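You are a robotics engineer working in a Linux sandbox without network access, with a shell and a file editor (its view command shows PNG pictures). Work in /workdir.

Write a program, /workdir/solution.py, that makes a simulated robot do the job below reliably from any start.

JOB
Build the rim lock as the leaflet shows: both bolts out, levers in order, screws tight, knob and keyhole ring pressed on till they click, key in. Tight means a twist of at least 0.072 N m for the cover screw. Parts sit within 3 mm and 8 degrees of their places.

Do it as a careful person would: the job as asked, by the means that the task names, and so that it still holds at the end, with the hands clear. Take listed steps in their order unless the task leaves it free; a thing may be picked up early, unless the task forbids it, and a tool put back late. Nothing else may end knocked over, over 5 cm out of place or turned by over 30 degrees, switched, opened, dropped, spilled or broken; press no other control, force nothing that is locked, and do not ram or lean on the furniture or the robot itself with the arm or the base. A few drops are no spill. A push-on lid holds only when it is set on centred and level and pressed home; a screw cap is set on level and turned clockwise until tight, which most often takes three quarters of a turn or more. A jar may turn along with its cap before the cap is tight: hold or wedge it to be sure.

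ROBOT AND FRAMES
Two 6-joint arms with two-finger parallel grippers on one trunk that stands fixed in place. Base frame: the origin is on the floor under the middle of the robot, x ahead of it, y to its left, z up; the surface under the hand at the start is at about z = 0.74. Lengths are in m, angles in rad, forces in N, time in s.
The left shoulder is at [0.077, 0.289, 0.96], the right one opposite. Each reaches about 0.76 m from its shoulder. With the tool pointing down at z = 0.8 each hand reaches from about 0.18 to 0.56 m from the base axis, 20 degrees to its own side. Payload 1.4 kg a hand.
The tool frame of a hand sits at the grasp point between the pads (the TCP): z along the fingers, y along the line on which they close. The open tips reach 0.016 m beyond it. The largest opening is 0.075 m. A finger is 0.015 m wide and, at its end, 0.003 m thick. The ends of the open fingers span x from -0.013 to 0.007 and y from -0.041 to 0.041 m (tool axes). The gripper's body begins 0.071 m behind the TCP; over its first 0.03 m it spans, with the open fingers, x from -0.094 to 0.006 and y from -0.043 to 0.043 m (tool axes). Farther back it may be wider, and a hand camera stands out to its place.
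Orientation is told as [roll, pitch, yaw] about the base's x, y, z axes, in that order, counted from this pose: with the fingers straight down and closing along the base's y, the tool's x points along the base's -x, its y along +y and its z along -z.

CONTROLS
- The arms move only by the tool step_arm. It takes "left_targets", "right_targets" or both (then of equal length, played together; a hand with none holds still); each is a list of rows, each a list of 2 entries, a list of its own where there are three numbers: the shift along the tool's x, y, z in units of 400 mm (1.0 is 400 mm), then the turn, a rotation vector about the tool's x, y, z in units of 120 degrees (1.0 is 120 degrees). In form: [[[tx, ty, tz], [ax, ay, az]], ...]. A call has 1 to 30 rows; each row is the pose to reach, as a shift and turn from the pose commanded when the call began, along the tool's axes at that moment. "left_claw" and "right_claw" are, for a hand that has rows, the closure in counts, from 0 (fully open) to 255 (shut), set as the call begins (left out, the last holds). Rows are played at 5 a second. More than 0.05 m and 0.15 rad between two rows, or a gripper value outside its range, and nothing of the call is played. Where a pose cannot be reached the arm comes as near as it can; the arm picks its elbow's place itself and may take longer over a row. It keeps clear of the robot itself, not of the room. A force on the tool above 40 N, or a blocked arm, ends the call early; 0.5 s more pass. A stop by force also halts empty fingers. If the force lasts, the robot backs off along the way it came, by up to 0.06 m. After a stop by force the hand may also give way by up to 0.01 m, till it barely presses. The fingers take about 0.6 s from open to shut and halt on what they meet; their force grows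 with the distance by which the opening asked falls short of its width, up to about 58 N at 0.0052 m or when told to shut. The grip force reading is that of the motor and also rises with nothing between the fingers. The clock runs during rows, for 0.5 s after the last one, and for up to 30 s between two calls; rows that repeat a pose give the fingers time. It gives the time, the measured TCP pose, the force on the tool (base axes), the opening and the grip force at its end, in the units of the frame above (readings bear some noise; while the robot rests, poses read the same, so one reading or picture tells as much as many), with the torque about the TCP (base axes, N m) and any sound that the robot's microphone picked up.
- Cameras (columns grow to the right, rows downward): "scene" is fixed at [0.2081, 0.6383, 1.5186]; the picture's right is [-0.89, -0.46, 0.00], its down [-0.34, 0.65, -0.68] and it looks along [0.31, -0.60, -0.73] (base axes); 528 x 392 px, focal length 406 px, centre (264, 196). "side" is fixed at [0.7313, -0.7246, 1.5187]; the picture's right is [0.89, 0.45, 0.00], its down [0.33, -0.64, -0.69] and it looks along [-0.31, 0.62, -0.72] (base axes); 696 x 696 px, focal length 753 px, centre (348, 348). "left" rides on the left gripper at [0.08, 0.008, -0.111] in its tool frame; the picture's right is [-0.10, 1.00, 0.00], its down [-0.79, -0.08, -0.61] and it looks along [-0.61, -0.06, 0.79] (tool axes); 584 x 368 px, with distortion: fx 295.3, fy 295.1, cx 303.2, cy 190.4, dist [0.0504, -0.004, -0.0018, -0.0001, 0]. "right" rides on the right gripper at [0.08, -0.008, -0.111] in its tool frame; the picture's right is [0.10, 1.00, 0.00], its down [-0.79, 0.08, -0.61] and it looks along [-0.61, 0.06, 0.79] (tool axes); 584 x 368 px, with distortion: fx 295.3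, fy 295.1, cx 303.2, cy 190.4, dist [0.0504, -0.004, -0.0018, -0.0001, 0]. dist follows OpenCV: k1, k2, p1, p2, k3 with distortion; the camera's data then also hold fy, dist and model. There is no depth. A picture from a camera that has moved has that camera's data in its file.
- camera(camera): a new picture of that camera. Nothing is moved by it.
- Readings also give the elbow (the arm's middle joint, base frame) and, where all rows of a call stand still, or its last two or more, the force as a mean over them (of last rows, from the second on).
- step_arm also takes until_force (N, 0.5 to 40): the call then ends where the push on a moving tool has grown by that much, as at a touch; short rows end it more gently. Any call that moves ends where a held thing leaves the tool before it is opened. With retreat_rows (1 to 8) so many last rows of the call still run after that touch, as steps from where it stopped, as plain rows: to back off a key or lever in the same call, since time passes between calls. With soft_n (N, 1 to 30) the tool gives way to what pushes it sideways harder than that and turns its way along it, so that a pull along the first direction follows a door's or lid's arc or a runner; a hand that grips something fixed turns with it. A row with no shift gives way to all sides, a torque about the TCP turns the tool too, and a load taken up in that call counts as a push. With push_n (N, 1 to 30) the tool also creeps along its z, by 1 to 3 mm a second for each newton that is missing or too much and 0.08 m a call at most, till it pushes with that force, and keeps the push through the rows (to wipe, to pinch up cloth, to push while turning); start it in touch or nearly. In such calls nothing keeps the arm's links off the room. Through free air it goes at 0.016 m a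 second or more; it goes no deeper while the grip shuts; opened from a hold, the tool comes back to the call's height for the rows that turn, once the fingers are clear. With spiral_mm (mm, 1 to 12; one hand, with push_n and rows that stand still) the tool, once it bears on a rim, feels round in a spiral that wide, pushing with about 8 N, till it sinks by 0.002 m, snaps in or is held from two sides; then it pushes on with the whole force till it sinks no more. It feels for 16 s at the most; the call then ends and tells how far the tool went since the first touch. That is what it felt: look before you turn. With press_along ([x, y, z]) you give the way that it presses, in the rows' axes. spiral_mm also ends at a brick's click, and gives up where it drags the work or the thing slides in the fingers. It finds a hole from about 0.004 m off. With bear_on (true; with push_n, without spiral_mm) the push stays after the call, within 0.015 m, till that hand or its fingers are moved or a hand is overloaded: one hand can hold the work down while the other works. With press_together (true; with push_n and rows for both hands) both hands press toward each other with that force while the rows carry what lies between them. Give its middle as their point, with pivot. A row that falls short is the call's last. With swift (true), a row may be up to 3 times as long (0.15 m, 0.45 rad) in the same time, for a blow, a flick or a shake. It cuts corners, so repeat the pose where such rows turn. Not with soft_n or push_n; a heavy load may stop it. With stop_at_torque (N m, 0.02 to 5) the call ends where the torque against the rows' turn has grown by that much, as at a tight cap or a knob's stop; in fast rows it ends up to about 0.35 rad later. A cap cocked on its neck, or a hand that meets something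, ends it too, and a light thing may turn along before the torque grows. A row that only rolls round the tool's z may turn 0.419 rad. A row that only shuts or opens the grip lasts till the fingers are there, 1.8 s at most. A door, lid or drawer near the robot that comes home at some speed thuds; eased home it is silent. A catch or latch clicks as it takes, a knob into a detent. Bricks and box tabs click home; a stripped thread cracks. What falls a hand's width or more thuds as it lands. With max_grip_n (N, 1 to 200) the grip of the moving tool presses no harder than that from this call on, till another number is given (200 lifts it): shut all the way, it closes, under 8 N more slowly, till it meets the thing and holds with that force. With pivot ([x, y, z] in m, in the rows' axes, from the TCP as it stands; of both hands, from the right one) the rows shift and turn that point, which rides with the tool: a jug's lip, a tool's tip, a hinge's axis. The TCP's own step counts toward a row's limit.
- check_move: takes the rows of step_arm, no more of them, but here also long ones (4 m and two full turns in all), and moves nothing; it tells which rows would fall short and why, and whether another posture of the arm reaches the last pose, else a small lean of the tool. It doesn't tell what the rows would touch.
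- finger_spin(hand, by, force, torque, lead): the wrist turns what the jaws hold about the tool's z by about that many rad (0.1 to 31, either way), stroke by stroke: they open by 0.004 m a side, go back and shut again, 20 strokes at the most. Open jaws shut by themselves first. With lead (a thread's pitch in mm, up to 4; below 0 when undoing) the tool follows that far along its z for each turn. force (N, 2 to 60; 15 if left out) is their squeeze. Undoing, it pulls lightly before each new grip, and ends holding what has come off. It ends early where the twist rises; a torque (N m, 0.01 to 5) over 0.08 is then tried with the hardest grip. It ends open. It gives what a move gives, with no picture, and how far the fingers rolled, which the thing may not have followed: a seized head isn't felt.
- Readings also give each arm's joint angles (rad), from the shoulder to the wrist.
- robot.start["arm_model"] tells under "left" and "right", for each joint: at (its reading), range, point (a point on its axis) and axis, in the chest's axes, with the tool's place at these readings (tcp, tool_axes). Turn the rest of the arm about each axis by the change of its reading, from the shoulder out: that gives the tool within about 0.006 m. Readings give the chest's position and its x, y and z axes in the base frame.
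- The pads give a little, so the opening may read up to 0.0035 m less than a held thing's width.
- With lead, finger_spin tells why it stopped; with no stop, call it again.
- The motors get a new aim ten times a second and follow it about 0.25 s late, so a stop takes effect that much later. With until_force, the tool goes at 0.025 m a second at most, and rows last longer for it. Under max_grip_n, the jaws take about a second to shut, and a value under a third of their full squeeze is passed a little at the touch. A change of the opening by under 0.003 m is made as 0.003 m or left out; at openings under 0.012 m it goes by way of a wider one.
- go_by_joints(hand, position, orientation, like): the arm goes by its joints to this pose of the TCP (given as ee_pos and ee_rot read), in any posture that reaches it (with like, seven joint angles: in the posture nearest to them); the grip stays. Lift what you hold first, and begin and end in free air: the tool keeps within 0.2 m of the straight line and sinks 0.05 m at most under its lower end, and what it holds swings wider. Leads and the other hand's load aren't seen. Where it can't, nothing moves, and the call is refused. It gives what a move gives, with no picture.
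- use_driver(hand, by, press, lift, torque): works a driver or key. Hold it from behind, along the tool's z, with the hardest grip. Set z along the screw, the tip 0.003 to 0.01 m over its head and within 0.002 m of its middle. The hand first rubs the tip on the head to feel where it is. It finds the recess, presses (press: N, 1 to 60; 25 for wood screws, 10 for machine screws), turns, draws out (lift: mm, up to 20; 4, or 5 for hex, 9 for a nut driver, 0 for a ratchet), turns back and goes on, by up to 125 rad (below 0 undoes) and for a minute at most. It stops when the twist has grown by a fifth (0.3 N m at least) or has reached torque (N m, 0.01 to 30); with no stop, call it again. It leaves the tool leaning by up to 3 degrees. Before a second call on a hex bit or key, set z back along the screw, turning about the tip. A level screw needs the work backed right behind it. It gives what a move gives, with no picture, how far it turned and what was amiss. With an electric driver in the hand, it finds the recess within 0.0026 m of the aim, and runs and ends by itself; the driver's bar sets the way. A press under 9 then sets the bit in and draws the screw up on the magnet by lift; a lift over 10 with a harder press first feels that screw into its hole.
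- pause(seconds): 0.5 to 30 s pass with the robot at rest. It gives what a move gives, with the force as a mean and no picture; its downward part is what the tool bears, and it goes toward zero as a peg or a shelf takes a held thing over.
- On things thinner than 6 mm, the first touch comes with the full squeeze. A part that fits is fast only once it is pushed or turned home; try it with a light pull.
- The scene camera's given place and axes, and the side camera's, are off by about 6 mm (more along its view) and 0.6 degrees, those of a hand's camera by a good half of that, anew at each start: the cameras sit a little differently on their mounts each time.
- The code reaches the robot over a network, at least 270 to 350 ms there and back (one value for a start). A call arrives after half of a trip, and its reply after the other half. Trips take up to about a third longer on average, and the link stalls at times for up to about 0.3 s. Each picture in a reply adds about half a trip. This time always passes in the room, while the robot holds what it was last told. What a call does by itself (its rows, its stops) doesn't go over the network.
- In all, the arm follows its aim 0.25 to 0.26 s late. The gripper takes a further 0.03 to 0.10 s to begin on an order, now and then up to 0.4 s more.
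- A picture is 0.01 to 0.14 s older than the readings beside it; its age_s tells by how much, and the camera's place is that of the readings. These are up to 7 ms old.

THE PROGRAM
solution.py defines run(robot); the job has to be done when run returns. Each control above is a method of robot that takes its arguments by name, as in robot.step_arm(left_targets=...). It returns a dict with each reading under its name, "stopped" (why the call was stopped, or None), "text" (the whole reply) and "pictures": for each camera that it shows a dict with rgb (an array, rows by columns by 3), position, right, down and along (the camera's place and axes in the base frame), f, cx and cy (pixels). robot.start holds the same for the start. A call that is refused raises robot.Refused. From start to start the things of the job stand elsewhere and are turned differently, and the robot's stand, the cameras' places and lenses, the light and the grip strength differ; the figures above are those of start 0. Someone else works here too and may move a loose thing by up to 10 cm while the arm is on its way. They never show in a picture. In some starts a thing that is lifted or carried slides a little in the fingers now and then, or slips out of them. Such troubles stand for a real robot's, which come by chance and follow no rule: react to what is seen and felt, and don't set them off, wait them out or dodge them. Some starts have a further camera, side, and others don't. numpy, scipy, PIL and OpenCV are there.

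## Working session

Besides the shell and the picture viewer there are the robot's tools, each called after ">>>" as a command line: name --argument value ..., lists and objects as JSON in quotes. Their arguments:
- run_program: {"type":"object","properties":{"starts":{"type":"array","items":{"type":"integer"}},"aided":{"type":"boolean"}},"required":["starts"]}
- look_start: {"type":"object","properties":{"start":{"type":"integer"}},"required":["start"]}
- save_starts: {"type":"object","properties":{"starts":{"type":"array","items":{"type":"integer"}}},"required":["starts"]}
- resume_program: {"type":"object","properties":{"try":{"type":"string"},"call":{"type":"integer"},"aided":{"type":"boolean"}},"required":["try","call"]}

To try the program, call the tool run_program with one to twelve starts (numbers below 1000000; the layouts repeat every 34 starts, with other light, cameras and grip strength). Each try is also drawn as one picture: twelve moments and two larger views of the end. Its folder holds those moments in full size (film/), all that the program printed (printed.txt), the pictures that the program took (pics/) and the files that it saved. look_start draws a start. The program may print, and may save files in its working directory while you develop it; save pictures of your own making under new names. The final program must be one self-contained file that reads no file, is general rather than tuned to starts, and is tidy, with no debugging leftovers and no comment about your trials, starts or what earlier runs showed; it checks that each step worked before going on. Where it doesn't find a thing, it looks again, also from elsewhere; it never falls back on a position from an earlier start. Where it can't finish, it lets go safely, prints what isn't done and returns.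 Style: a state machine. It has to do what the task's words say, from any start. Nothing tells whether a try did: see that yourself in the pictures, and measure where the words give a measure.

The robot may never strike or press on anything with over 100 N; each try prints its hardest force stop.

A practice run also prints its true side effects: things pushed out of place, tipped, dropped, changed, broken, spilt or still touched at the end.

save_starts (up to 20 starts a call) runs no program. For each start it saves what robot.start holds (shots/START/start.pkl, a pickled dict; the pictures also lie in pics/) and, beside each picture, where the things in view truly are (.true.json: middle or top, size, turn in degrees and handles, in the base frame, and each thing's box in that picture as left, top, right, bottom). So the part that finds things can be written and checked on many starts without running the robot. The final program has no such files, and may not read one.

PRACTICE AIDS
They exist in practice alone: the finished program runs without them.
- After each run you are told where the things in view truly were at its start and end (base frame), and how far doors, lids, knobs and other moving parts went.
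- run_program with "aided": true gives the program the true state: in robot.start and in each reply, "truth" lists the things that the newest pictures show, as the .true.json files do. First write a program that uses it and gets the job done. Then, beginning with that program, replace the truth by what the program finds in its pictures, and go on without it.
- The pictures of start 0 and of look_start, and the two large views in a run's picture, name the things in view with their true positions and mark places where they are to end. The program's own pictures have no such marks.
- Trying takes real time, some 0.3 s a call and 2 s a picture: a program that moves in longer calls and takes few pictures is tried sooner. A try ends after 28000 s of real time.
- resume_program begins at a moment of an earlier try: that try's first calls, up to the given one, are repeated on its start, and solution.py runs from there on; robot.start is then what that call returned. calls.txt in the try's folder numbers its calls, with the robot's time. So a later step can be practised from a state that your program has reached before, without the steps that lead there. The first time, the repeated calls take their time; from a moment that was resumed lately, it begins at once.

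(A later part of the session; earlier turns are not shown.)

```bash
cd /workdir && cat src/d_view.py src/d_wfit.py src/e_find.py
```

```text
# ---------------------------------------------------------------- pictures and edge fitting

def sample(image, uv):
    """Bilinear samples of an image at an array of pixel positions."""
    count = uv[..., 0].size
    grid = np.zeros((count // 1024 + 1, 1024, 2), np.float32)
    grid.reshape(-1, 2)[:count] = uv.reshape(-1, 2)
    values = cv2.remap(image, grid, None, cv2.INTER_LINEAR, borderMode=cv2.BORDER_REPLICATE)
    return values.reshape(-1, *image.shape[2:])[:count].reshape(uv.shape[:-1] + image.shape[2:])


class View:
    """One picture of a hand camera, with the camera's pose and the hand's own shapes in its frame."""
    COLOURS = np.array([[0.3, 0.55, 0.15], [0.6, -0.6, 0.0], [0.4, 0.4, -0.8]], np.float32)

    def __init__(self, picture, camera=None):
        self.picture, self.rgb = picture, picture["rgb"]
        self.focal = np.array([picture["f"], picture["fy"]])
        self.middle = np.array([picture["cx"], picture["cy"]]) - 0.5
        self.distortion = np.array(picture["dist"])
        self.camera = camera
        self.hand = []
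        self._slopes = {}
        self.materials = None
        self.scene = {}

    @property
    def eye(self):
        return self.camera[:3, 3]

    def project(self, points):
        """Pixel positions; points out of sight land far outside the picture."""
        local = (points - self.eye) @ self.camera[:3, :3]
        xy = local[..., :2] / np.maximum(local[..., 2:], 1e-3)
        xy = np.clip(xy, -2, 2)
        x, y = xy[..., 0], xy[..., 1]
        k1, k2, p1, p2 = self.distortion[:4]
        r = x * x + y * y
        skew = np.stack([2 * p1 * x * y + p2 * (r + 2 * x * x), p1 * (r + 2 * y * y) + 2 * p2 * x * y], -1)
        return (xy * (1 + k1 * r + k2 * r * r)[..., None] + skew) * self.focal + self.middle

    def ground(self, height):
        """The point of a level plane that each pixel shows."""
        uv = np.dstack(np.meshgrid(*map(np.arange, self.rgb.shape[1::-1])))
        xy = cv2.undistortPoints(((uv - self.middle) / self.focal).reshape(-1, 1, 2), np.eye(3), self.distortion)
        rays = np.dstack([xy.reshape(uv.shape), np.ones(uv.shape[:2])]) @ self.camera[:3, :3].T
        return self.eye + rays * (height - self.eye[2]) / np.minimum(rays[..., 2:], -0.05)

    def keep(self, things):
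        """Makes it a picture to compare later ones with, by noting where the things now are."""
        self.scene = {thing: thing.where for thing in things}
        self._slopes.clear()
        return self

    def shows(self, uv, margin=3):
        return ((uv > margin) & (uv < np.array(self.rgb.shape[1::-1]) - 1 - margin)).all(-1)

    def tints(self, blur):
        """Log of brightness, of green over red and of blue over green at each pixel."""
        r, g, b = np.moveaxis(np.log(cv2.GaussianBlur(self.rgb.astype(np.float32), (0, 0), blur) + 8), -1, 0)
        return np.dstack([(r + g + b) / 3, g - r, b - g])

    def slopes(self, cue, coarse):
        """Gradients as a tensor per pixel, scaled so that the picture's grain is about 1.

        The cue "shade" takes brightness and colour, "tint" only the table's green, which
        passes over the highlights on steel.
        """
        if (cue, coarse) not in self._slopes:
            if cue == "shade":
                image = cv2.GaussianBlur(self.rgb.astype(np.float32), (0, 0), 0.7) @ self.COLOURS.T
                least = 0.004 * cv2.GaussianBlur(image[..., 0], (0, 0), 4)[..., None] + 0.1
            else:
                image, least = self.tints(0.9)[..., 1:] * np.float32([1, 0]), 0.002
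            gx, gy = (cv2.Scharr(image, cv2.CV_32F, *d) / 32 for d in ((1, 0), (0, 1)))
            scale = np.hypot(1.5 * np.median(np.abs(gx[:150:2, ::2]), axis=(0, 1)), least).astype(np.float32) * 1.7
            gx, gy = gx / scale, gy / scale
            tensor = np.dstack([(gx * gx).sum(2), (gx * gy).sum(2), (gy * gy).sum(2)])
            if coarse:
                tensor = cv2.GaussianBlur(tensor / (1 + (tensor[..., :1] + tensor[..., 2:]) / 30), (0, 0), 1.0)
            self._slopes[cue, coarse] = tensor
        return self._slopes[cue, coarse]

    def contrast(self, uv, normals, cue, coarse=False):
        """Strength of the edge that runs across each normal, less that of one along it."""
        xx, xy, yy = np.moveaxis(sample(self.slopes(cue, coarse), uv), -1, 0)
        u, v = np.moveaxis(normals.astype(np.float32), -1, 0)
        across = np.maximum(xx * (u * u) + xy * (2 * u * v) + yy * (v * v), 0)
        return np.maximum(np.sqrt(across) - np.sqrt(np.maximum(xx + yy - across, 0)), 0)

    def hand_shapes(self):
        return [(shape, self.camera @ where) for shape, where in self.hand]

    def sees(self, points, things=()):
        """Tells which points lie in the picture, hidden neither by the hand nor by the things."""
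        seen = self.shows(self.project(points))
        for shape, where in [*self.hand_shapes(), *things]:
            back = inv(where)
            seen[seen] = ~shape.hides(apply(back, points[seen]), apply(back, self.eye))
        return seen

    def visible_edges(self, shape, where, others=(), most=10000):
        """Points and tangents, in the shape's frame, of its edges that this picture shows."""
        rows = shape.edges(apply(inv(where), self.eye))
        rows = rows[::len(rows) // most + 1]
        probes = apply(where, rows[:, :3] + 0.5 * rows[:, 6:])
        rows = rows[self.sees(probes, [(shape, where), *others]) & (probes[:, 2] > TABLE - 3)]
        return rows[:, :3], rows[:, 3:6]

    def outline(self, points, tangents):
        """Pixel positions, unit normals and lengths in pixels of edge pieces."""
        uv = self.project(points)
        along = self.project(points + tangents) - uv
        return uv, unit(along[..., ::-1] * (1, -1)), np.linalg.norm(along, axis=-1)

    def edge_offsets(self, uv, normals, spread, cue):
        """How far along each normal the picture's nearest edge lies, and how far to trust it."""
        steps = np.arange(-np.ceil(2.5 * spread + 1), np.ceil(2.5 * spread + 1) + 0.1, 0.5)
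        across = normals[:, None]
        line, along = uv[:, None] + across * steps[:, None], across[..., ::-1] * (1, -1)
        profile = sum(self.contrast(line + s * along, across, cue) for s in (-1, 0, 1)) / 3
        before, here, after = profile[:, :-4], profile[:, 2:-2], profile[:, 4:]
        peak = (here >= profile[:, 1:-3]) & (here > profile[:, 3:-1]) & (here > np.maximum(before, after))
        offsets = steps[2:-2] + 0.5 * (after - before) / np.maximum(2 * here - before - after, 1e-6)
        votes = peak * np.sqrt(here) * here ** 2 / (here ** 2 + 6) * np.exp(-0.5 * (offsets / spread) ** 2)
        return (votes * np.where(peak, offsets, 0)).sum(1) / (votes.sum(1) + 1e-9), votes.sum(1) / (votes.sum(1) + 0.7)



def twist_about(frame, twist):
    """The motion, in the base frame, of a twist given in the axes of `frame`."""
    return frame @ pose(twist[:3], rot(twist[3:])) @ inv(frame)


def pixel_motion(view, points, frame):
    """How the points' pixels move with each of the six parts of a twist."""
    axes = frame[:3, :3].T
    moves = [*axes, *np.cross(axes[:, None], points - frame[:3, 3])]
    uv = view.project(points)
    return np.stack([(view.project(points + 1e-3 * move) - uv) * 1e3 for move in moves], -1)


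class Match:
    """Lays a shape's edges over those in some pictures."""

    def __init__(self, views, shape, others=(), cue="shade"):
        self.views, self.shape, self.others, self.cue = views, shape, others, cue
        self.covariance = None

    def _edges(self, where, most):
        """For each picture, up to `most` of the visible edge pieces in the shape's own frame."""
        for view in self.views:
            points, tangents = view.visible_edges(self.shape, where, self.others, most)
            if len(points) > 5:
                yield view, points, tangents

    def search(self, guess, frame, *ranges):
        """The best of the poses on a grid of twists (six ranges, in mm and degrees) about `frame`."""
        twists = np.array(list(itertools.product(*ranges))) * sigmas(1, 1)
        total = -1e-4 * np.linalg.norm(twists, axis=1)
        for view, points, tangents in self._edges(guess, 500):
            points, tangents = apply(guess, points), tangents @ guess[:3, :3].T
            uv, normals, lengths = view.outline(points, tangents)
            motion = pixel_motion(view, points, frame).reshape(-1, 6)
            for chunk in np.array_split(np.arange(len(twists)), len(twists) // 2000 + 1):
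                moved = uv + (twists[chunk] @ motion.T).reshape(len(chunk), -1, 2)
                contrast = view.contrast(moved, normals, self.cue, coarse=True)
                total[chunk] += (contrast / (contrast + 2)) @ np.minimum(lengths, 1.5)
        return twist_about(frame, twists[total.argmax()]) @ guess

    def refine(self, guess, frame, doubt, spreads=(2.5, 1.5, 1, 0.7, 0.7)):
        """Least-squares pose near the guess; `doubt` holds the guess's spread in the axes of `frame`."""
        twist, where = np.zeros(6), guess
        for step, spread in enumerate(spreads):
            if step in (0, len(spreads) - 2):
                edges = list(self._edges(where, 2500))
            normal, pull = np.diag(doubt ** -2.0), -twist / doubt ** 2
            for view, points, tangents in edges:
                points = apply(where, points)
                uv, normals, lengths = view.outline(points, tangents @ where[:3, :3].T)
                offsets, trust = view.edge_offsets(uv, normals, spread, self.cue)
                rows = np.einsum("nik,ni->nk", pixel_motion(view, points, frame), normals)
                weights = trust * np.minimum(lengths, 1.5) / (2 + spread ** 2)
                normal += (rows.T * weights) @ rows
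                pull += rows.T @ (weights * offsets)
            twist += np.linalg.solve(normal, pull * (1.5 if step < len(spreads) - 1 else 1))
            where = twist_about(frame, twist) @ guess
        axes = np.kron(np.eye(2), frame[:3, :3])
        self.covariance = axes @ np.linalg.inv(normal) @ axes.T
        return where

    def score(self, where):
        """The share, from 0 to 1, of the shape's visible edges that the pictures bear out."""
        found, expected = 0.0, 15.0
        for view, points, tangents in self._edges(where, 1500):
            uv, normals, lengths = view.outline(apply(where, points), tangents @ where[:3, :3].T)
            found += view.edge_offsets(uv, normals, 0.7, self.cue)[1] @ np.minimum(lengths, 1.5)
            expected += np.minimum(lengths, 1.5).sum()
        return found / expected


# ---------------------------------------------------------------- finding things by their colours

def ramp(values, low, high):
    return np.clip((values - low) / (high - low), 0, 1)


def silhouette(view, things, grow):
    """Marks the pixels that some things may cover."""
    mask = np.zeros(view.rgb.shape[:2], np.uint8)
    for shape, where in things:
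        for corners in shape.corners:
            points = apply(where, corners)
            points = points[(points - view.eye) @ view.camera[:3, 2] > 10]
            if len(points) > 2:
                cv2.fillConvexPoly(mask, cv2.convexHull(np.rint(view.project(points)).astype(np.int32)), 1)
    return cv2.dilate(mask, np.ones((2 * grow + 1,) * 2, np.uint8)) > 0


def materials(view):
    """How much each pixel looks like each material, from 0 to 255, judged against the table near it."""
    tints = view.tints(0.8)
    light, green, blue = np.moveaxis(tints, -1, 0)
    free = ~silhouette(view, view.hand_shapes(), 4)
    teal = free & (green > 0.1) & (green < 0.45) & (blue < 0.7 * green + 0.02) & (blue > -0.15)
    usual = np.median(tints[teal], axis=0) if teal.sum() > 500 else np.array([4.9, 0.2, 0.0])
    plain = free & (np.abs(green - usual[1]) < 0.09) & (np.abs(blue - usual[2]) < 0.06)
    bright = (light > usual[0] + 0.3) & (green > -0.03) & (blue > -0.15)
    broad = cv2.morphologyEx((bright | ~free).astype(np.uint8), cv2.MORPH_OPEN, np.ones((61, 61), np.uint8)) > 0
    sunlit = free & bright & (broad | (green > 0.06))
    weights = ((plain & (light > usual[0] - 0.25)) | sunlit).astype(np.float32)[..., None]
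    sums = cv2.GaussianBlur(np.dstack([tints * weights, weights]), (0, 0), 14)
    light, green, blue = np.moveaxis(tints - (sums[..., :3] + 0.01 * usual) / (sums[..., 3:] + 0.01), -1, 0)
    warm = ramp(-green - blue, 0.22, 0.42) * ramp(-blue, 0.02, 0.1)
    dark = ramp(-light, -0.3, -0.1) * ramp(blue - green, 0.1, 0.2) * (1 - warm)
    foreign = np.maximum(ramp(-green, 0.04, 0.11), ramp(np.abs(blue), 0.1, 0.2))
    shares = {"free": free, "table": 1 - foreign, "warm": warm, "dark": dark, "steel": foreign * (1 - warm),
              "white": ramp(light, 0.05, 0.25) * foreign * ramp(blue, -0.22, -0.12),
              "yellow": ramp(-blue, 0.3, 0.5) * ramp(-green, 0.1, 0.2), "red": ramp(blue - green, 0.5, 0.8),
              "green": ramp(green - blue, 0.25, 0.5), "blue": ramp(blue, 0.2, 0.35)}
    return {name: (share * 255).astype(np.uint8) for name, share in shares.items()}


class Chart:
    """What some pictures show of a level plane, seen from above."""
    CELL = 2.0
    LOW, HIGH = np.array([150.0, -600.0]), np.array([830.0, 600.0])

    def __init__(self, views, height, known=()):
        eyes = np.array([view.eye[:2] for view in views])
        self.low = np.maximum(self.LOW, eyes.min(0) - 420)
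        axes = [np.arange(a, b, self.CELL) for a, b in zip(self.low, np.minimum(self.HIGH, eyes.max(0) + 420))]
        self.cells = np.dstack([*np.meshgrid(*axes, indexing="ij"), np.full([len(a) for a in axes], height)])
        self.layers = []
        for view in views:
            view.materials = view.materials or materials(view)
            uv = view.project(self.cells).astype(np.float32)
            clear = ((view.materials["free"] > 0) & ~silhouette(view, known, 2)).astype(np.float32)
            sight = self.cells - view.eye
            sharpness = (np.abs(sight[..., 2]) * 250 / (sight ** 2).sum(2)) ** 4
            self.layers.append((view, uv, cv2.remap(clear, uv, None, cv2.INTER_LINEAR) * sharpness.astype(np.float32)))

    def of(self, material):
        """From -1 to 1 how much each cell looks like the material; slightly below 0 where it was not seen."""
        votes = sum(weight * (cv2.remap(view.materials[material], uv, None, cv2.INTER_LINEAR) / np.float32(127.5) - 1)
                    for view, uv, weight in self.layers)
        return (votes - 0.0006) / (sum(weight for _, _, weight in self.layers) + 0.003)


def stencils(shape, rest, yaws):
    """For each yaw, weights over the shape's footprint and over a band round it."""
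    points = apply(rest, shape.origin + (np.argwhere(shape.voxels) + 0.5) * shape.VOXEL)[:, :2]
    half = int(np.linalg.norm(points, axis=1).max() / Chart.CELL) + 10
    fine = np.zeros((4 * (2 * half + 1),) * 2, np.uint8)
    fine[tuple((4 * (points / Chart.CELL + half + 0.5)).astype(int).T)] = 1
    fine = cv2.morphologyEx(fine, cv2.MORPH_CLOSE, np.ones((3, 3), np.uint8))
    away = ndimage.distance_transform_edt(1 - fine) * Chart.CELL / 4
    masks = np.dstack([fine, (away > 2 + shape.radius / 60) & (away < 7 + shape.radius / 20)]).astype(np.float32)
    masks = cv2.resize(masks, None, fx=0.25, fy=0.25, interpolation=cv2.INTER_AREA)
    for yaw in yaws:
        turned = cv2.warpAffine(masks, cv2.getRotationMatrix2D((half, half), yaw, 1), masks.shape[:2])
        yield np.moveaxis(turned / turned.sum((0, 1)), -1, 0)


def likely_places(part, rest, views, known, count):
    """The places at which the colours best suit the part, as (suitability, frame on the table)."""
    mark = part.mark or part.shape
    chart = Chart(views, TABLE + apply(rest, mark.centre)[2], known)
    inside = chart.of(part.colour)
    around = chart.of(part.ground) if part.ground else -inside
    yaws = [0.0] if part.is_round(rest) else np.arange(0, 360, np.clip(600 / mark.radius, 4, 20))
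    fits = np.array([cv2.filter2D(inside, -1, inner, borderType=cv2.BORDER_CONSTANT)
                     + cv2.filter2D(around, -1, outer, borderType=cv2.BORDER_CONSTANT)
                     for inner, outer in stencils(mark, rest, yaws)]) / 2
    best = fits.max(0)
    peaks = np.argwhere((best == ndimage.maximum_filter(best, int(mark.radius / 5) + 5)) & (best > 0.3))
    peaks = sorted(map(tuple, peaks), key=lambda cell: -best[cell])[:count]
    return [(best[i, j], flat(*chart.cells[i, j, :2], TABLE, yaws[fits[:, i, j].argmax()])) for i, j in peaks]


def best_views(views, shape, where, known, count):
    """The pictures that show most of a shape, and show it largest."""
    points = apply(where, shape.some(40))
    worth = [view.sees(points, known).mean() ** 2 * view.eye[2] / np.linalg.norm(view.eye - points.mean(0)) ** 2
             for view in views]
    return [views[k] for k in np.argsort(worth)[::-1][:count] if worth[k] > 0.3 * max(worth)]


def fit_lying(part, guess, views, known, shift, yaw):
    """Fits a part that lies within about that many mm and degrees of the guess."""
    match = Match(views, part.shape, known, part.cue)
    frame = pose(apply(guess, part.shape.centre))
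    stride = max(1.0, shift / 6)
    yaws = [0] if part.is_round(guess) else steps(yaw, min(5.0, 150 * stride / part.shape.radius))
    guess = match.search(guess, frame, steps(shift, stride), steps(shift, stride), [0], [0], [0], yaws)
    if part.rock:
        for scale in (1, 0.5):
            rock = steps(part.rock * scale, 4 * scale)
            guess = match.search(guess, frame, *[steps(6 * scale, 3 * scale)] * 2, rock, rock, rock, steps(2, 2) * scale)
    found = match.refine(guess, frame, part.looseness + sigmas((0, 0, 0.8), 0))
    return match.score(found), found


def search(part, rest, views, known, count=4):
    """Sightings of a part as (likelihood, pose), the best first."""
    sightings = []
    for suitability, place in likely_places(part, rest, views, known, count):
        chosen = best_views(views, part.shape, place @ rest, known, 3)
        for flip in (0,) if part.is_round(rest) else (0, 180):
            middle = pose(apply(rest, (part.mark or part.shape).centre) * (1, 1, 0))
            guess = place @ middle @ flat(0, 0, 0, flip) @ inv(middle) @ rest
            score, found = fit_lying(part, guess, chosen, known, 4 + part.shape.radius / 30, 6 + 400 / part.shape.radius)
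            sightings.append((score * suitability, found))
    return sorted(sightings, key=lambda s: -s[0])
```

```bash
cd /workdir && cat src/e_kin.py src/f_arm.py
```

```text
# ---------------------------------------------------------------- arm geometry

def spun(axis, angles):
    """Poses that turn about the x, y or z axis (0, 1 or 2) by an array of angles."""
    i, j = (axis + 1) % 3, (axis + 2) % 3
    t = np.tile(np.eye(4), (*np.shape(angles), 1, 1))
    t[..., i, i] = t[..., j, j] = np.cos(angles)
    t[..., j, i] = np.sin(angles)
    t[..., i, j] = -t[..., j, i]
    return t


class Linkage:
    """Kinematics of one arm. At zero the upper arm stands, the forearm is level and the hand hangs."""
    AXES = (2, 1, 1, 1, 0, 2)
    STRETCHED = 0.2 - np.pi / 2

    def __init__(self, model, chest):
        moving = [0, 1, 3, 4, 5, 6]
        at, limits, axes, points = (np.array(model[k])[moving] for k in ("at", "range", "axis", "point"))
        points = (points + chest) * 1000
        tool = pose((np.array(model["tcp"]) + chest) * 1000, Rotation.from_matrix(model["tool_axes"]).as_matrix().T)
        wrist = points[4] + axes[4] * ((points[5] - points[4]) @ axes[4])
        self.base = np.r_[points[0, :2], points[1, 2]]
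        self.lengths = np.linalg.norm(np.diff([self.base, *points[1:4], wrist], axis=0), axis=1)
        self.wrist = apply(inv(tool), wrist)
        offset, upper, fore, drop = self.lengths
        self.links = [pose(self.base), pose(X * offset), pose(Z * upper), pose(X * fore), pose(-Z * drop), pose()]
        self.flange = inv(pose(self.wrist, HAND_DOWN))
        start = self.joints(tool)
        signs = np.sign([frame[:3, k] @ axis for frame, k, axis in zip(self.frames(start), self.AXES, axes)])
        self.limits = np.sort(start[:, None] + signs[:, None] * (limits - at[:, None]))

    def frames(self, joints):
        """The pose of each link, and last that of the tool."""
        frames = [np.eye(4)]
        for link, axis, angle in zip(self.links, self.AXES, np.moveaxis(joints, -1, 0)):
            frames.append(frames[-1] @ link @ spun(axis, angle))
        return frames[1:] + [frames[-1] @ self.flange]

    def tool(self, joints):
        return self.frames(joints)[-1]

    def joints(self, tool):
        """Joint angles for tool poses; NaN where the arm is too short."""
        offset, upper, fore, drop = self.lengths
        x, y, z = np.moveaxis(tool[..., :3, :3] @ self.wrist + tool[..., :3, 3] - self.base, -1, 0)
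        yaw = np.arctan2(y, x)
        m = spun(2, -yaw)[..., :3, :3] @ tool[..., :3, :3] @ HAND_DOWN
        pitch = np.arctan2(m[..., 0, 2], m[..., 2, 2])
        out, up = np.hypot(x, y) - offset + drop * np.sin(pitch), z + drop * np.cos(pitch)
        span = np.hypot(out, up)
        with np.errstate(invalid="ignore"):
            shoulder = np.arctan2(out, up) - np.arccos((upper ** 2 + span ** 2 - fore ** 2) / (2 * upper * span))
            elbow = np.arcsin((upper ** 2 + fore ** 2 - span ** 2) / (2 * upper * fore))
            side = -np.arcsin(m[..., 1, 2])
        return np.stack([yaw, shoulder, elbow, pitch - shoulder - elbow, side,
                         np.arctan2(m[..., 1, 0], m[..., 1, 1])], -1)

    def leeway(self, joints):
        """Degrees left to the nearest joint limit or to the stretched elbow."""
        room = np.minimum(joints - self.limits[:, 0], self.limits[:, 1] - joints)
        room[..., 2] = np.minimum(room[..., 2], (joints[..., 2] - self.STRETCHED) / 2)
        return np.degrees(np.nan_to_num(room.min(-1), nan=-1.0))

# ---------------------------------------------------------------- one arm

def hand_points(opening):
    """Points on the fingers, palm, wrist and camera, in the tool's frame."""
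    points = []
    for z in (16, 14, 11, 8, 4, 0, -5, -11, -18, -26, -37, -50):
        back, front, inner, outer = (np.interp(-z, -FINGER[:, 0], column) for column in FINGER.T[1:])
        points += [(x, side * (opening / 2 + y), z) for x in np.linspace(back, front, 5 if z > 6 else 7)
                   for y in (inner, outer) for side in (1, -1)]
    points += itertools.product(np.linspace(-94, 9, 6), np.linspace(-48, 48, 6), [-55])
    points += itertools.product((-94, -44, 9), (-48, 48), (-80, -105))
    points += itertools.product((-85, -44, -5), (-38, 38), (-140, -200))
    points += itertools.product((40, 74, 102), (-20, 20), (-104, -132))
    return np.array(points)


def hand_shapes(opening):
    return [(FINGERS[side], pose((0, side * opening / 2, 0))) for side in (1, -1)] + [(PALM, pose())]


def platform_gap(points):
    """How far points stay from the platform that the arms stand on."""
    return np.maximum(points[..., 0] - 160, points[..., 2] - 860)


def glide(start, end, stride=30.0, with_start=False):
    """Evenly spaced poses on the straight way from start to end."""
    shift, swing = end[:3, 3] - start[:3, 3], rotvec(end[:3, :3] @ start[:3, :3].T)
    count = int(max(np.linalg.norm(shift) / stride, np.linalg.norm(swing) / 0.1)) + 1
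    return [nudged(start, np.r_[shift, swing] * k / count, start[:3, 3]) for k in range(not with_start, count + 1)]


def way_in(tools):
    """The direction from which the open hand comes to a thing that lies on the bench."""
    return unit(Z - 2 * tools[..., :3, 2])


def camera_pose(picture):
    axes = np.array([picture["right"], picture["down"], picture["along"]]).T
    return pose(np.array(picture["position"]) * 1000, Rotation.from_matrix(axes).as_matrix())


class Arm:
    """Moves one hand in true coordinates and takes its pictures.

    The motors' readings are off by a constant angle and a little sag at each joint, and the
    camera and the shoulder sit a little off their mounts. `errors` holds all that once it has
    been measured. The first joint also has some play, which is kept track of as it turns.
    """
    SAFE_HEIGHT, HEADROOM = TABLE + 125, 22
    LAG = np.array([2.2, 4.3, 1.5, 1.0, 3.7, 3.3]) / 1000
    ERROR_DOUBT = np.r_[np.radians([2.0] * 6), 5e-5, 8e-5, 2e-4, 2e-4, sigmas(0.8, 0.3), sigmas(5, 0.7)]
    PLAY = 0.0015
    STIFFNESS = np.array([80, 80, 80, 10, 10, 10]) * 1000.0
    ATTITUDES = [turn(Z, yaw) @ turn(Y, -tilt) @ turn(X, lean) @ HAND_DOWN
                 for yaw in range(-165, 180, 15) for tilt in (-20, -10, 0, 10, 20, 30) for lean in (-15, 0, 15)]

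    def __init__(self, robot, side):
        self.robot, self.side = robot, side
        self.sign = 1 if side == "left" else -1
        self.linkage = Linkage(robot.start["arm_model"][side], np.array(robot.start["chest position"]))
        self.swing, self.play_taken, self.clicked = 0.0, 0.0, False
        self.take(robot.start)
        self.lose_aim()
        self.mount = inv(self.reading) @ camera_pose(robot.start["pictures"][side])
        self.errors = np.zeros(len(self.ERROR_DOUBT))
        self.lag, self.load, self.droop = np.zeros(6), np.zeros((0, 3)), np.zeros(6)
        self.roof, self.charted = lambda points: TABLE + 35, False

    def take(self, reply):
        """Keeps the readings of a reply."""
        orientation = Rotation.from_euler("xyz", reply[f"{self.side}_ee_rot"]).as_matrix() @ HAND_DOWN
        reading = pose(np.array(reply[f"{self.side}_ee_pos"]) * 1000, orientation)
        swing = self.linkage.joints(reading)[0]
        self.swing, self.play_taken = swing, np.clip(self.play_taken + self.swing - swing, -self.PLAY, self.PLAY)
        self.reading = nudged(reading, np.r_[0, 0, 0, Z * self.play_taken], self.linkage.base)
        self.opening = reply[f"{self.side}_opening"] * 1000
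        self.clicked |= bool(re.search("heard:.*(snap|click)", reply["text"]))
        self.reply = reply

    # ---- readings and true poses

    def camera(self, reading, errors):
        joints = self.linkage.joints(reading)
        frames = self.linkage.frames(joints)
        weight = apply(reading, (-44, 0, -110))
        levers = [np.cross(f[:3, k], f[:3, 3] - weight)[2] for f, k in zip(frames[1:5], Linkage.AXES[1:5])]
        joints += errors[:6] + np.r_[0, errors[6:10] * levers, 0]
        camera = self.linkage.tool(joints) @ self.mount @ pose(errors[10:13], rot(errors[13:16]))
        return nudged(camera, errors[16:], self.linkage.base)

    def true_pose(self, reading):
        return self.camera(reading, self.errors) @ inv(self.mount)

    @property
    def tool(self):
        return self.true_pose(self.reading)

    def rough_joints(self, tools):
        shoulder = nudged(pose(), self.errors[16:], self.linkage.base)
        mount = self.mount @ pose(self.errors[10:13], rot(self.errors[13:16]))
        return self.linkage.joints(inv(shoulder) @ tools @ self.mount @ inv(mount)) - self.errors[:6]

    def leeway(self, tools):
        return self.linkage.leeway(self.rough_joints(tools))

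    def reading_for(self, tool):
        if self.leeway(tool) < -3:
            raise Setback(f"a pose is out of the {self.side} arm's reach")
        reading = self.linkage.tool(self.rough_joints(tool))
        return reading @ inv(self.true_pose(reading)) @ tool

    # ---- moves

    def lose_aim(self):
        self.aim, self.aim_known = self.reading, False

    def try_play(self, aims, **options):
        """Commands a row of poses, given as the motors read them, and tells whether it was played to its end."""
        for chunk in np.array_split(np.array(aims), (len(aims) - 1) // 30 + 1):
            rows = [[list(s[:3, 3] / 400), list(np.degrees(rotvec(s[:3, :3])) / 120)] for s in inv(self.aim) @ chunk]
            self.take(self.robot.step_arm(**{f"{self.side}_targets": rows}, **options))
            for turned in np.nan_to_num(np.diff(self.linkage.joints(np.array([self.aim, *chunk])), axis=0)):
                self.lag = np.clip(self.lag + turned, -self.LAG, self.LAG)
            self.aim = chunk[-1]
            if self.reply["stopped"] or "out of reach" in self.reply["text"]:
                self.lose_aim()
                return False
        return True

    def play(self, aims, **options):
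        if not self.try_play(aims, **options):
            raise Setback(self.reply["stopped"] or f"the {self.side} hand fell short of a pose")

    def aim_for(self, target, start):
        """The aim that ends on a pose when coming from `start`: past it by as much as friction and load hold back."""
        joints, before = (self.linkage.joints(reading) for reading in (self.reading_for(target), start))
        return self.linkage.tool(joints + np.nan_to_num(self.LAG * np.tanh((joints - before) / 0.004)) + self.droop)

    def move(self, target, stride=15.0):
        self.play(glide(self.aim, self.aim_for(target, self.reading), stride))

    def as_read(self, way):
        """A true direction as the motors read it here."""
        return np.linalg.solve((np.array([self.true_pose(shifted(self.reading, axis))[:3, 3] for axis in (X, Y, Z)])
                                - self.tool[:3, 3]).T, way)

    def lower(self, depth, way=Z):
        self.play(glide(self.aim, shifted(self.aim, -depth * self.as_read(way)), 3.0))

    def aside(self):
        return turn(Z, np.degrees(self.swing) + 60) @ X * 4

    def hop(self, landing, height=4.0, way=Z):
        """Rises, and comes down on a new aim. It always swings in the same way, which makes the friction repeat."""
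        up = self.as_read(way)
        self.play([*glide(shifted(self.aim, up * height), shifted(landing, up * height + self.aside()), 15.0, True),
                   *glide(shifted(landing, up * (height + 2)), landing, 3.0, True)])

    def settle(self, target, within=1.0, point=(0, 0, 0), way=Z):
        """Hops onto a pose in free air, and again with a corrected aim, until a point of the tool lies that near its place."""
        landing = self.aim_for(target, shifted(self.reading_for(target), 6 * way + self.aside()))
        for _ in range(4):
            self.hop(landing, way=way)
            miss = twist_between(self.tool, target, point)
            if np.linalg.norm(miss[:3]) > 12:
                break
            if np.linalg.norm(miss[:3] - 0.6 * way * (miss[:3] @ way)) < within and np.linalg.norm(miss[3:]) < 0.012:
                return
            landing = nudged(self.aim, miss * (0.9, 0.9, 0.9, 0.6, 0.6, 0.6), apply(self.aim, point))
        if np.linalg.norm(miss[:3]) > 4:
            raise Setback(f"something is in the way of the {self.side} hand")

    def land(self, target, way, height, touch=False):
        """Lines the fingertips up at some height before a pose, and goes straight on to it, or till they touch there."""
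        tips = 16 * Z
        self.settle(shifted(target, height * way), 0.7, tips, way)
        self.lower((apply(self.tool, tips) - apply(target, tips)) @ way + touch, way)
        if (short := (self.tool - target)[2, 3] + touch) > 1.2:
            self.lower(min(short, 2.5))

    def strain(self, point):
        """How far the aim lies beyond where a point of the tool has got to."""
        return apply(self.aim, point) - apply(self.reading, point)

    def compliance(self):
        """By how much each joint's aim has to lead for every newton that the fingertips press straight down."""
        tips, down = apply(self.reading, 10 * Z), -self.as_read(Z)
        frames = self.linkage.frames(self.linkage.joints(self.reading))
        return np.array([np.cross(f[:3, k], tips - f[:3, 3]) @ down for f, k in zip(frames, Linkage.AXES)]) / self.STIFFNESS

    def press(self):
        """Presses straight down, harder and harder, till something clicks or the robot will press no more."""
        start, compliance = self.aim, self.compliance()
        for force in (6, 10, 14, 18, 22, 26, 30, 33, 40):
            aim = self.linkage.tool(self.linkage.joints(start) + compliance * force)
            if not self.try_play(glide(self.aim, aim, 6.0) + [aim] * 2):
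                return
            if self.clicked:
                break
        self.play(glide(self.aim, start, 10.0))

    def drag(self, by):
        """Bears lightly on what the fingertips touch, and draws it along."""
        start, self.droop = self.tool, 3.0 * self.compliance()
        self.move(start)
        self.move(shifted(start, by), 5.0)
        self.unload()
        self.move(shifted(self.tool, 20 * Z))

    def outline(self, joints):
        """Where the points of the hand and of its load truly are at some joint angles."""
        return apply(self.true_pose(self.linkage.tool(joints)), np.vstack([hand_points(self.opening), self.load]))

    def lifted(self, joints, rise):
        """Joint angles with the tool that much higher. Near its limits the arm draws in and the wrist gives way."""
        inward = -turn(Z, np.degrees(joints[0])) @ X
        options = self.linkage.joints(np.array([shifted(self.linkage.tool(joints), Z * rise + inward * by)
                                                for by in np.linspace(0, rise, 8)]))
        bent = np.nan_to_num(options[:, 2], nan=-np.pi) > min(joints[2], self.linkage.STRETCHED + 0.06) - 1e-6
        chosen = options[bent.argmax()] if bent.any() else joints
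        return np.clip(chosen, self.linkage.limits[:, 0] + 0.02, self.linkage.limits[:, 1] - 0.02)

    def route(self, start, end, level):
        """Joint angles for the way up, across and down, with the hand and its load crossing above a level."""
        def climb(joints):
            rise = max(0.0, level - self.outline(joints)[:, 2].min())
            return [self.lifted(joints, by) for by in np.linspace(0, rise, int(rise / 20) + 2)]
        up, down = climb(start), climb(end)
        across = np.linspace(up[-1], down[-1], int(np.abs(down[-1] - up[-1]).max() / 0.09) + 2)
        return up, [climb(joints)[-1] for joints in across], down[::-1]

    def travel(self, target):
        """Goes to a pose in free air, no higher than it takes to clear what lies beneath the way."""
        start, end = self.linkage.joints(self.reading), self.linkage.joints(self.reading_for(target))
        points = np.vstack([self.outline(joints) for joints in self.route(start, end, self.SAFE_HEIGHT)[1]])
        spare = (points[:, 2] - self.roof(points)).min() - self.HEADROOM if self.charted else 0
        up, across, down = self.route(start, end, self.SAFE_HEIGHT - max(spare, 0))
        if not self.aim_known:
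            self.follow(self.linkage.tool(np.array(up)))
            self.regain_aim()
            up = up[-1:]
        self.follow(self.linkage.tool(np.array([*up[1:], *across, *down]) + self.droop))
        if len(self.load):
            self.weigh()

    def weigh(self):
        """Measures, in free air, by how much the load pulls the joints down."""
        behind = np.nan_to_num(self.linkage.joints(self.aim) - self.linkage.joints(self.reading) - self.lag)
        self.droop = behind - np.clip(behind, -self.LAG, self.LAG)

    def unload(self):
        self.load, self.droop = np.zeros((0, 3)), np.zeros(6)

    def follow(self, poses):
        self.play([aim for a, b in zip([self.aim, *poses], poses) for aim in glide(a, b, 40.0)])

    def regain_aim(self):
        """Commands an absolute pose, so that the relative rows count from a known one."""
        angles = Rotation.from_matrix(self.aim[:3, :3] @ HAND_DOWN).as_euler("xyz")
        self.take(self.robot.go_by_joints(hand=self.side, position=list(self.aim[:3, 3] / 1000),
                                          orientation=list(angles)))
        self.aim_known = True

    def set_opening(self, width, force=200):
        claw = int(np.clip(round(255 * (1 - width / WIDEST)), 0, 255))
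        for play in (self.try_play, self.play):
            if play([self.aim] * (4 if force > 8 else 8), max_grip_n=force, **{f"{self.side}_claw": claw}):
                break

    def open_wide(self):
        if self.opening < WIDEST - 1:
            self.set_opening(WIDEST)

    def withdraw(self):
        """Lets go of whatever the fingers may have caught, and takes them back and up as far as that can be done."""
        self.unload()
        self.try_play(glide(self.aim, self.reading))
        self.set_opening(self.opening + 4)
        self.try_play(glide(self.aim, shifted(self.reading, 30 * way_in(self.reading)), 8.0))

    @property
    def rest(self):
        return pose((230, self.sign * 400, 960), turn(Z, self.sign * 20) @ HAND_DOWN)

    @property
    def parked(self):
        return np.linalg.norm((self.tool - self.rest)[:3, 3]) < 40

    def park(self):
        if not self.parked:
            self.travel(self.rest)

    # ---- pictures

    def place(self, view):
        """Sets the camera's pose and the hand's shapes of a picture by the present calibration."""
        view.camera = self.camera(view.reading, self.errors)
        view.hand = [(shape, inv(self.mount) @ where) for shape, where in view.shapes]

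    def look(self):
        self.take(self.robot.pause(seconds=0.5))
        view = View(self.robot.camera(camera=self.side)["pictures"][self.side])
        view.arm, view.reading, view.shapes = self, self.reading, hand_shapes(self.opening)
        self.place(view)
        return view

    def find_eye(self, pictures):
        """Measures where the camera sits on the hand, from the mean of some pictures of the open fingers."""
        hand = pose(Z * 2 * TABLE)
        view = View(dict(pictures[0], rgb=np.mean([picture["rgb"] for picture in pictures], axis=0)), hand @ self.mount)
        match = Match([view], open_jaws(self.sign))
        jaws = match.search(hand, view.camera, steps(9, 0.6), steps(9, 0.6), steps(15, 1.5), [0], [0], [0])
        jaws = match.refine(jaws, view.camera, sigmas(4, 0.2), (2.5, 2, 1.5, 1, 0.7, 0.7, 0.7))
        self.mount = inv(jaws) @ view.camera

    def vantages(self, spot, distances):
        """Reachable poses from which the camera has a spot in plain sight, and how poor each view is."""
        sight = self.mount[:3, :3] @ unit(np.array([0, -0.27, 1]))
        tools = np.array([pose(spot - r @ (self.mount[:3, 3] + sight * d), r) for d in distances for r in self.ATTITUDES])
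        slants = np.degrees(np.arccos(-tools[:, 2, :3] @ sight))
        flaws = np.maximum(slants, 22) + np.repeat(distances, len(self.ATTITUDES)) / 8 - min(distances) / 8
        ok = self.leeway(tools) > 5
        points = apply_each(tools[ok], hand_points(WIDEST)[::3])
        out, up = points[..., 0], points[..., 2] - TABLE
        ok[ok] = ((points[..., 2] > self.roof(points) + 35) & (out < LEAFLET_FOOT + LEAFLET_SLOPE * up)
                  & (platform_gap(points) > 25)).all(1)
        return tools[ok], flaws[ok]

    def effort(self, tools):
        """Degrees by which the busiest joint has to turn to get to each pose."""
        return np.degrees(np.abs(self.rough_joints(tools) - self.linkage.joints(self.reading)).max(-1))

    def look_at(self, spot, distances):
        tools, flaws = self.vantages(spot, distances)
        if not len(tools):
            raise Setback(f"the {self.side} camera cannot be brought to a place")
        self.travel(tools[np.argmin(flaws + 0.25 * self.effort(tools))])
        return self.look()

    def stereo(self, spot, distances):
        """Two poses that see a spot from well apart, and how poor the pair is."""
        tools, flaws = self.vantages(spot, distances)
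        if not len(tools):
            return np.inf, []
        sights = unit(apply_each(tools, self.mount[None, :3, 3])[:, 0] - spot)
        some = np.argsort(flaws + 0.05 * self.effort(tools))[:400]
        apart = np.degrees(np.arccos(np.clip(sights[some] @ sights[some].T, -1, 1)))
        joints = np.degrees(self.rough_joints(tools[some]))
        costs = (flaws[some, None] + flaws[some] + 1.5 * np.maximum(32 - apart, 0)
                 + 0.05 * np.abs(joints[:, None] - joints).max(-1))
        return costs.min(), tools[some[list(np.unravel_index(costs.argmin(), costs.shape))]]
```

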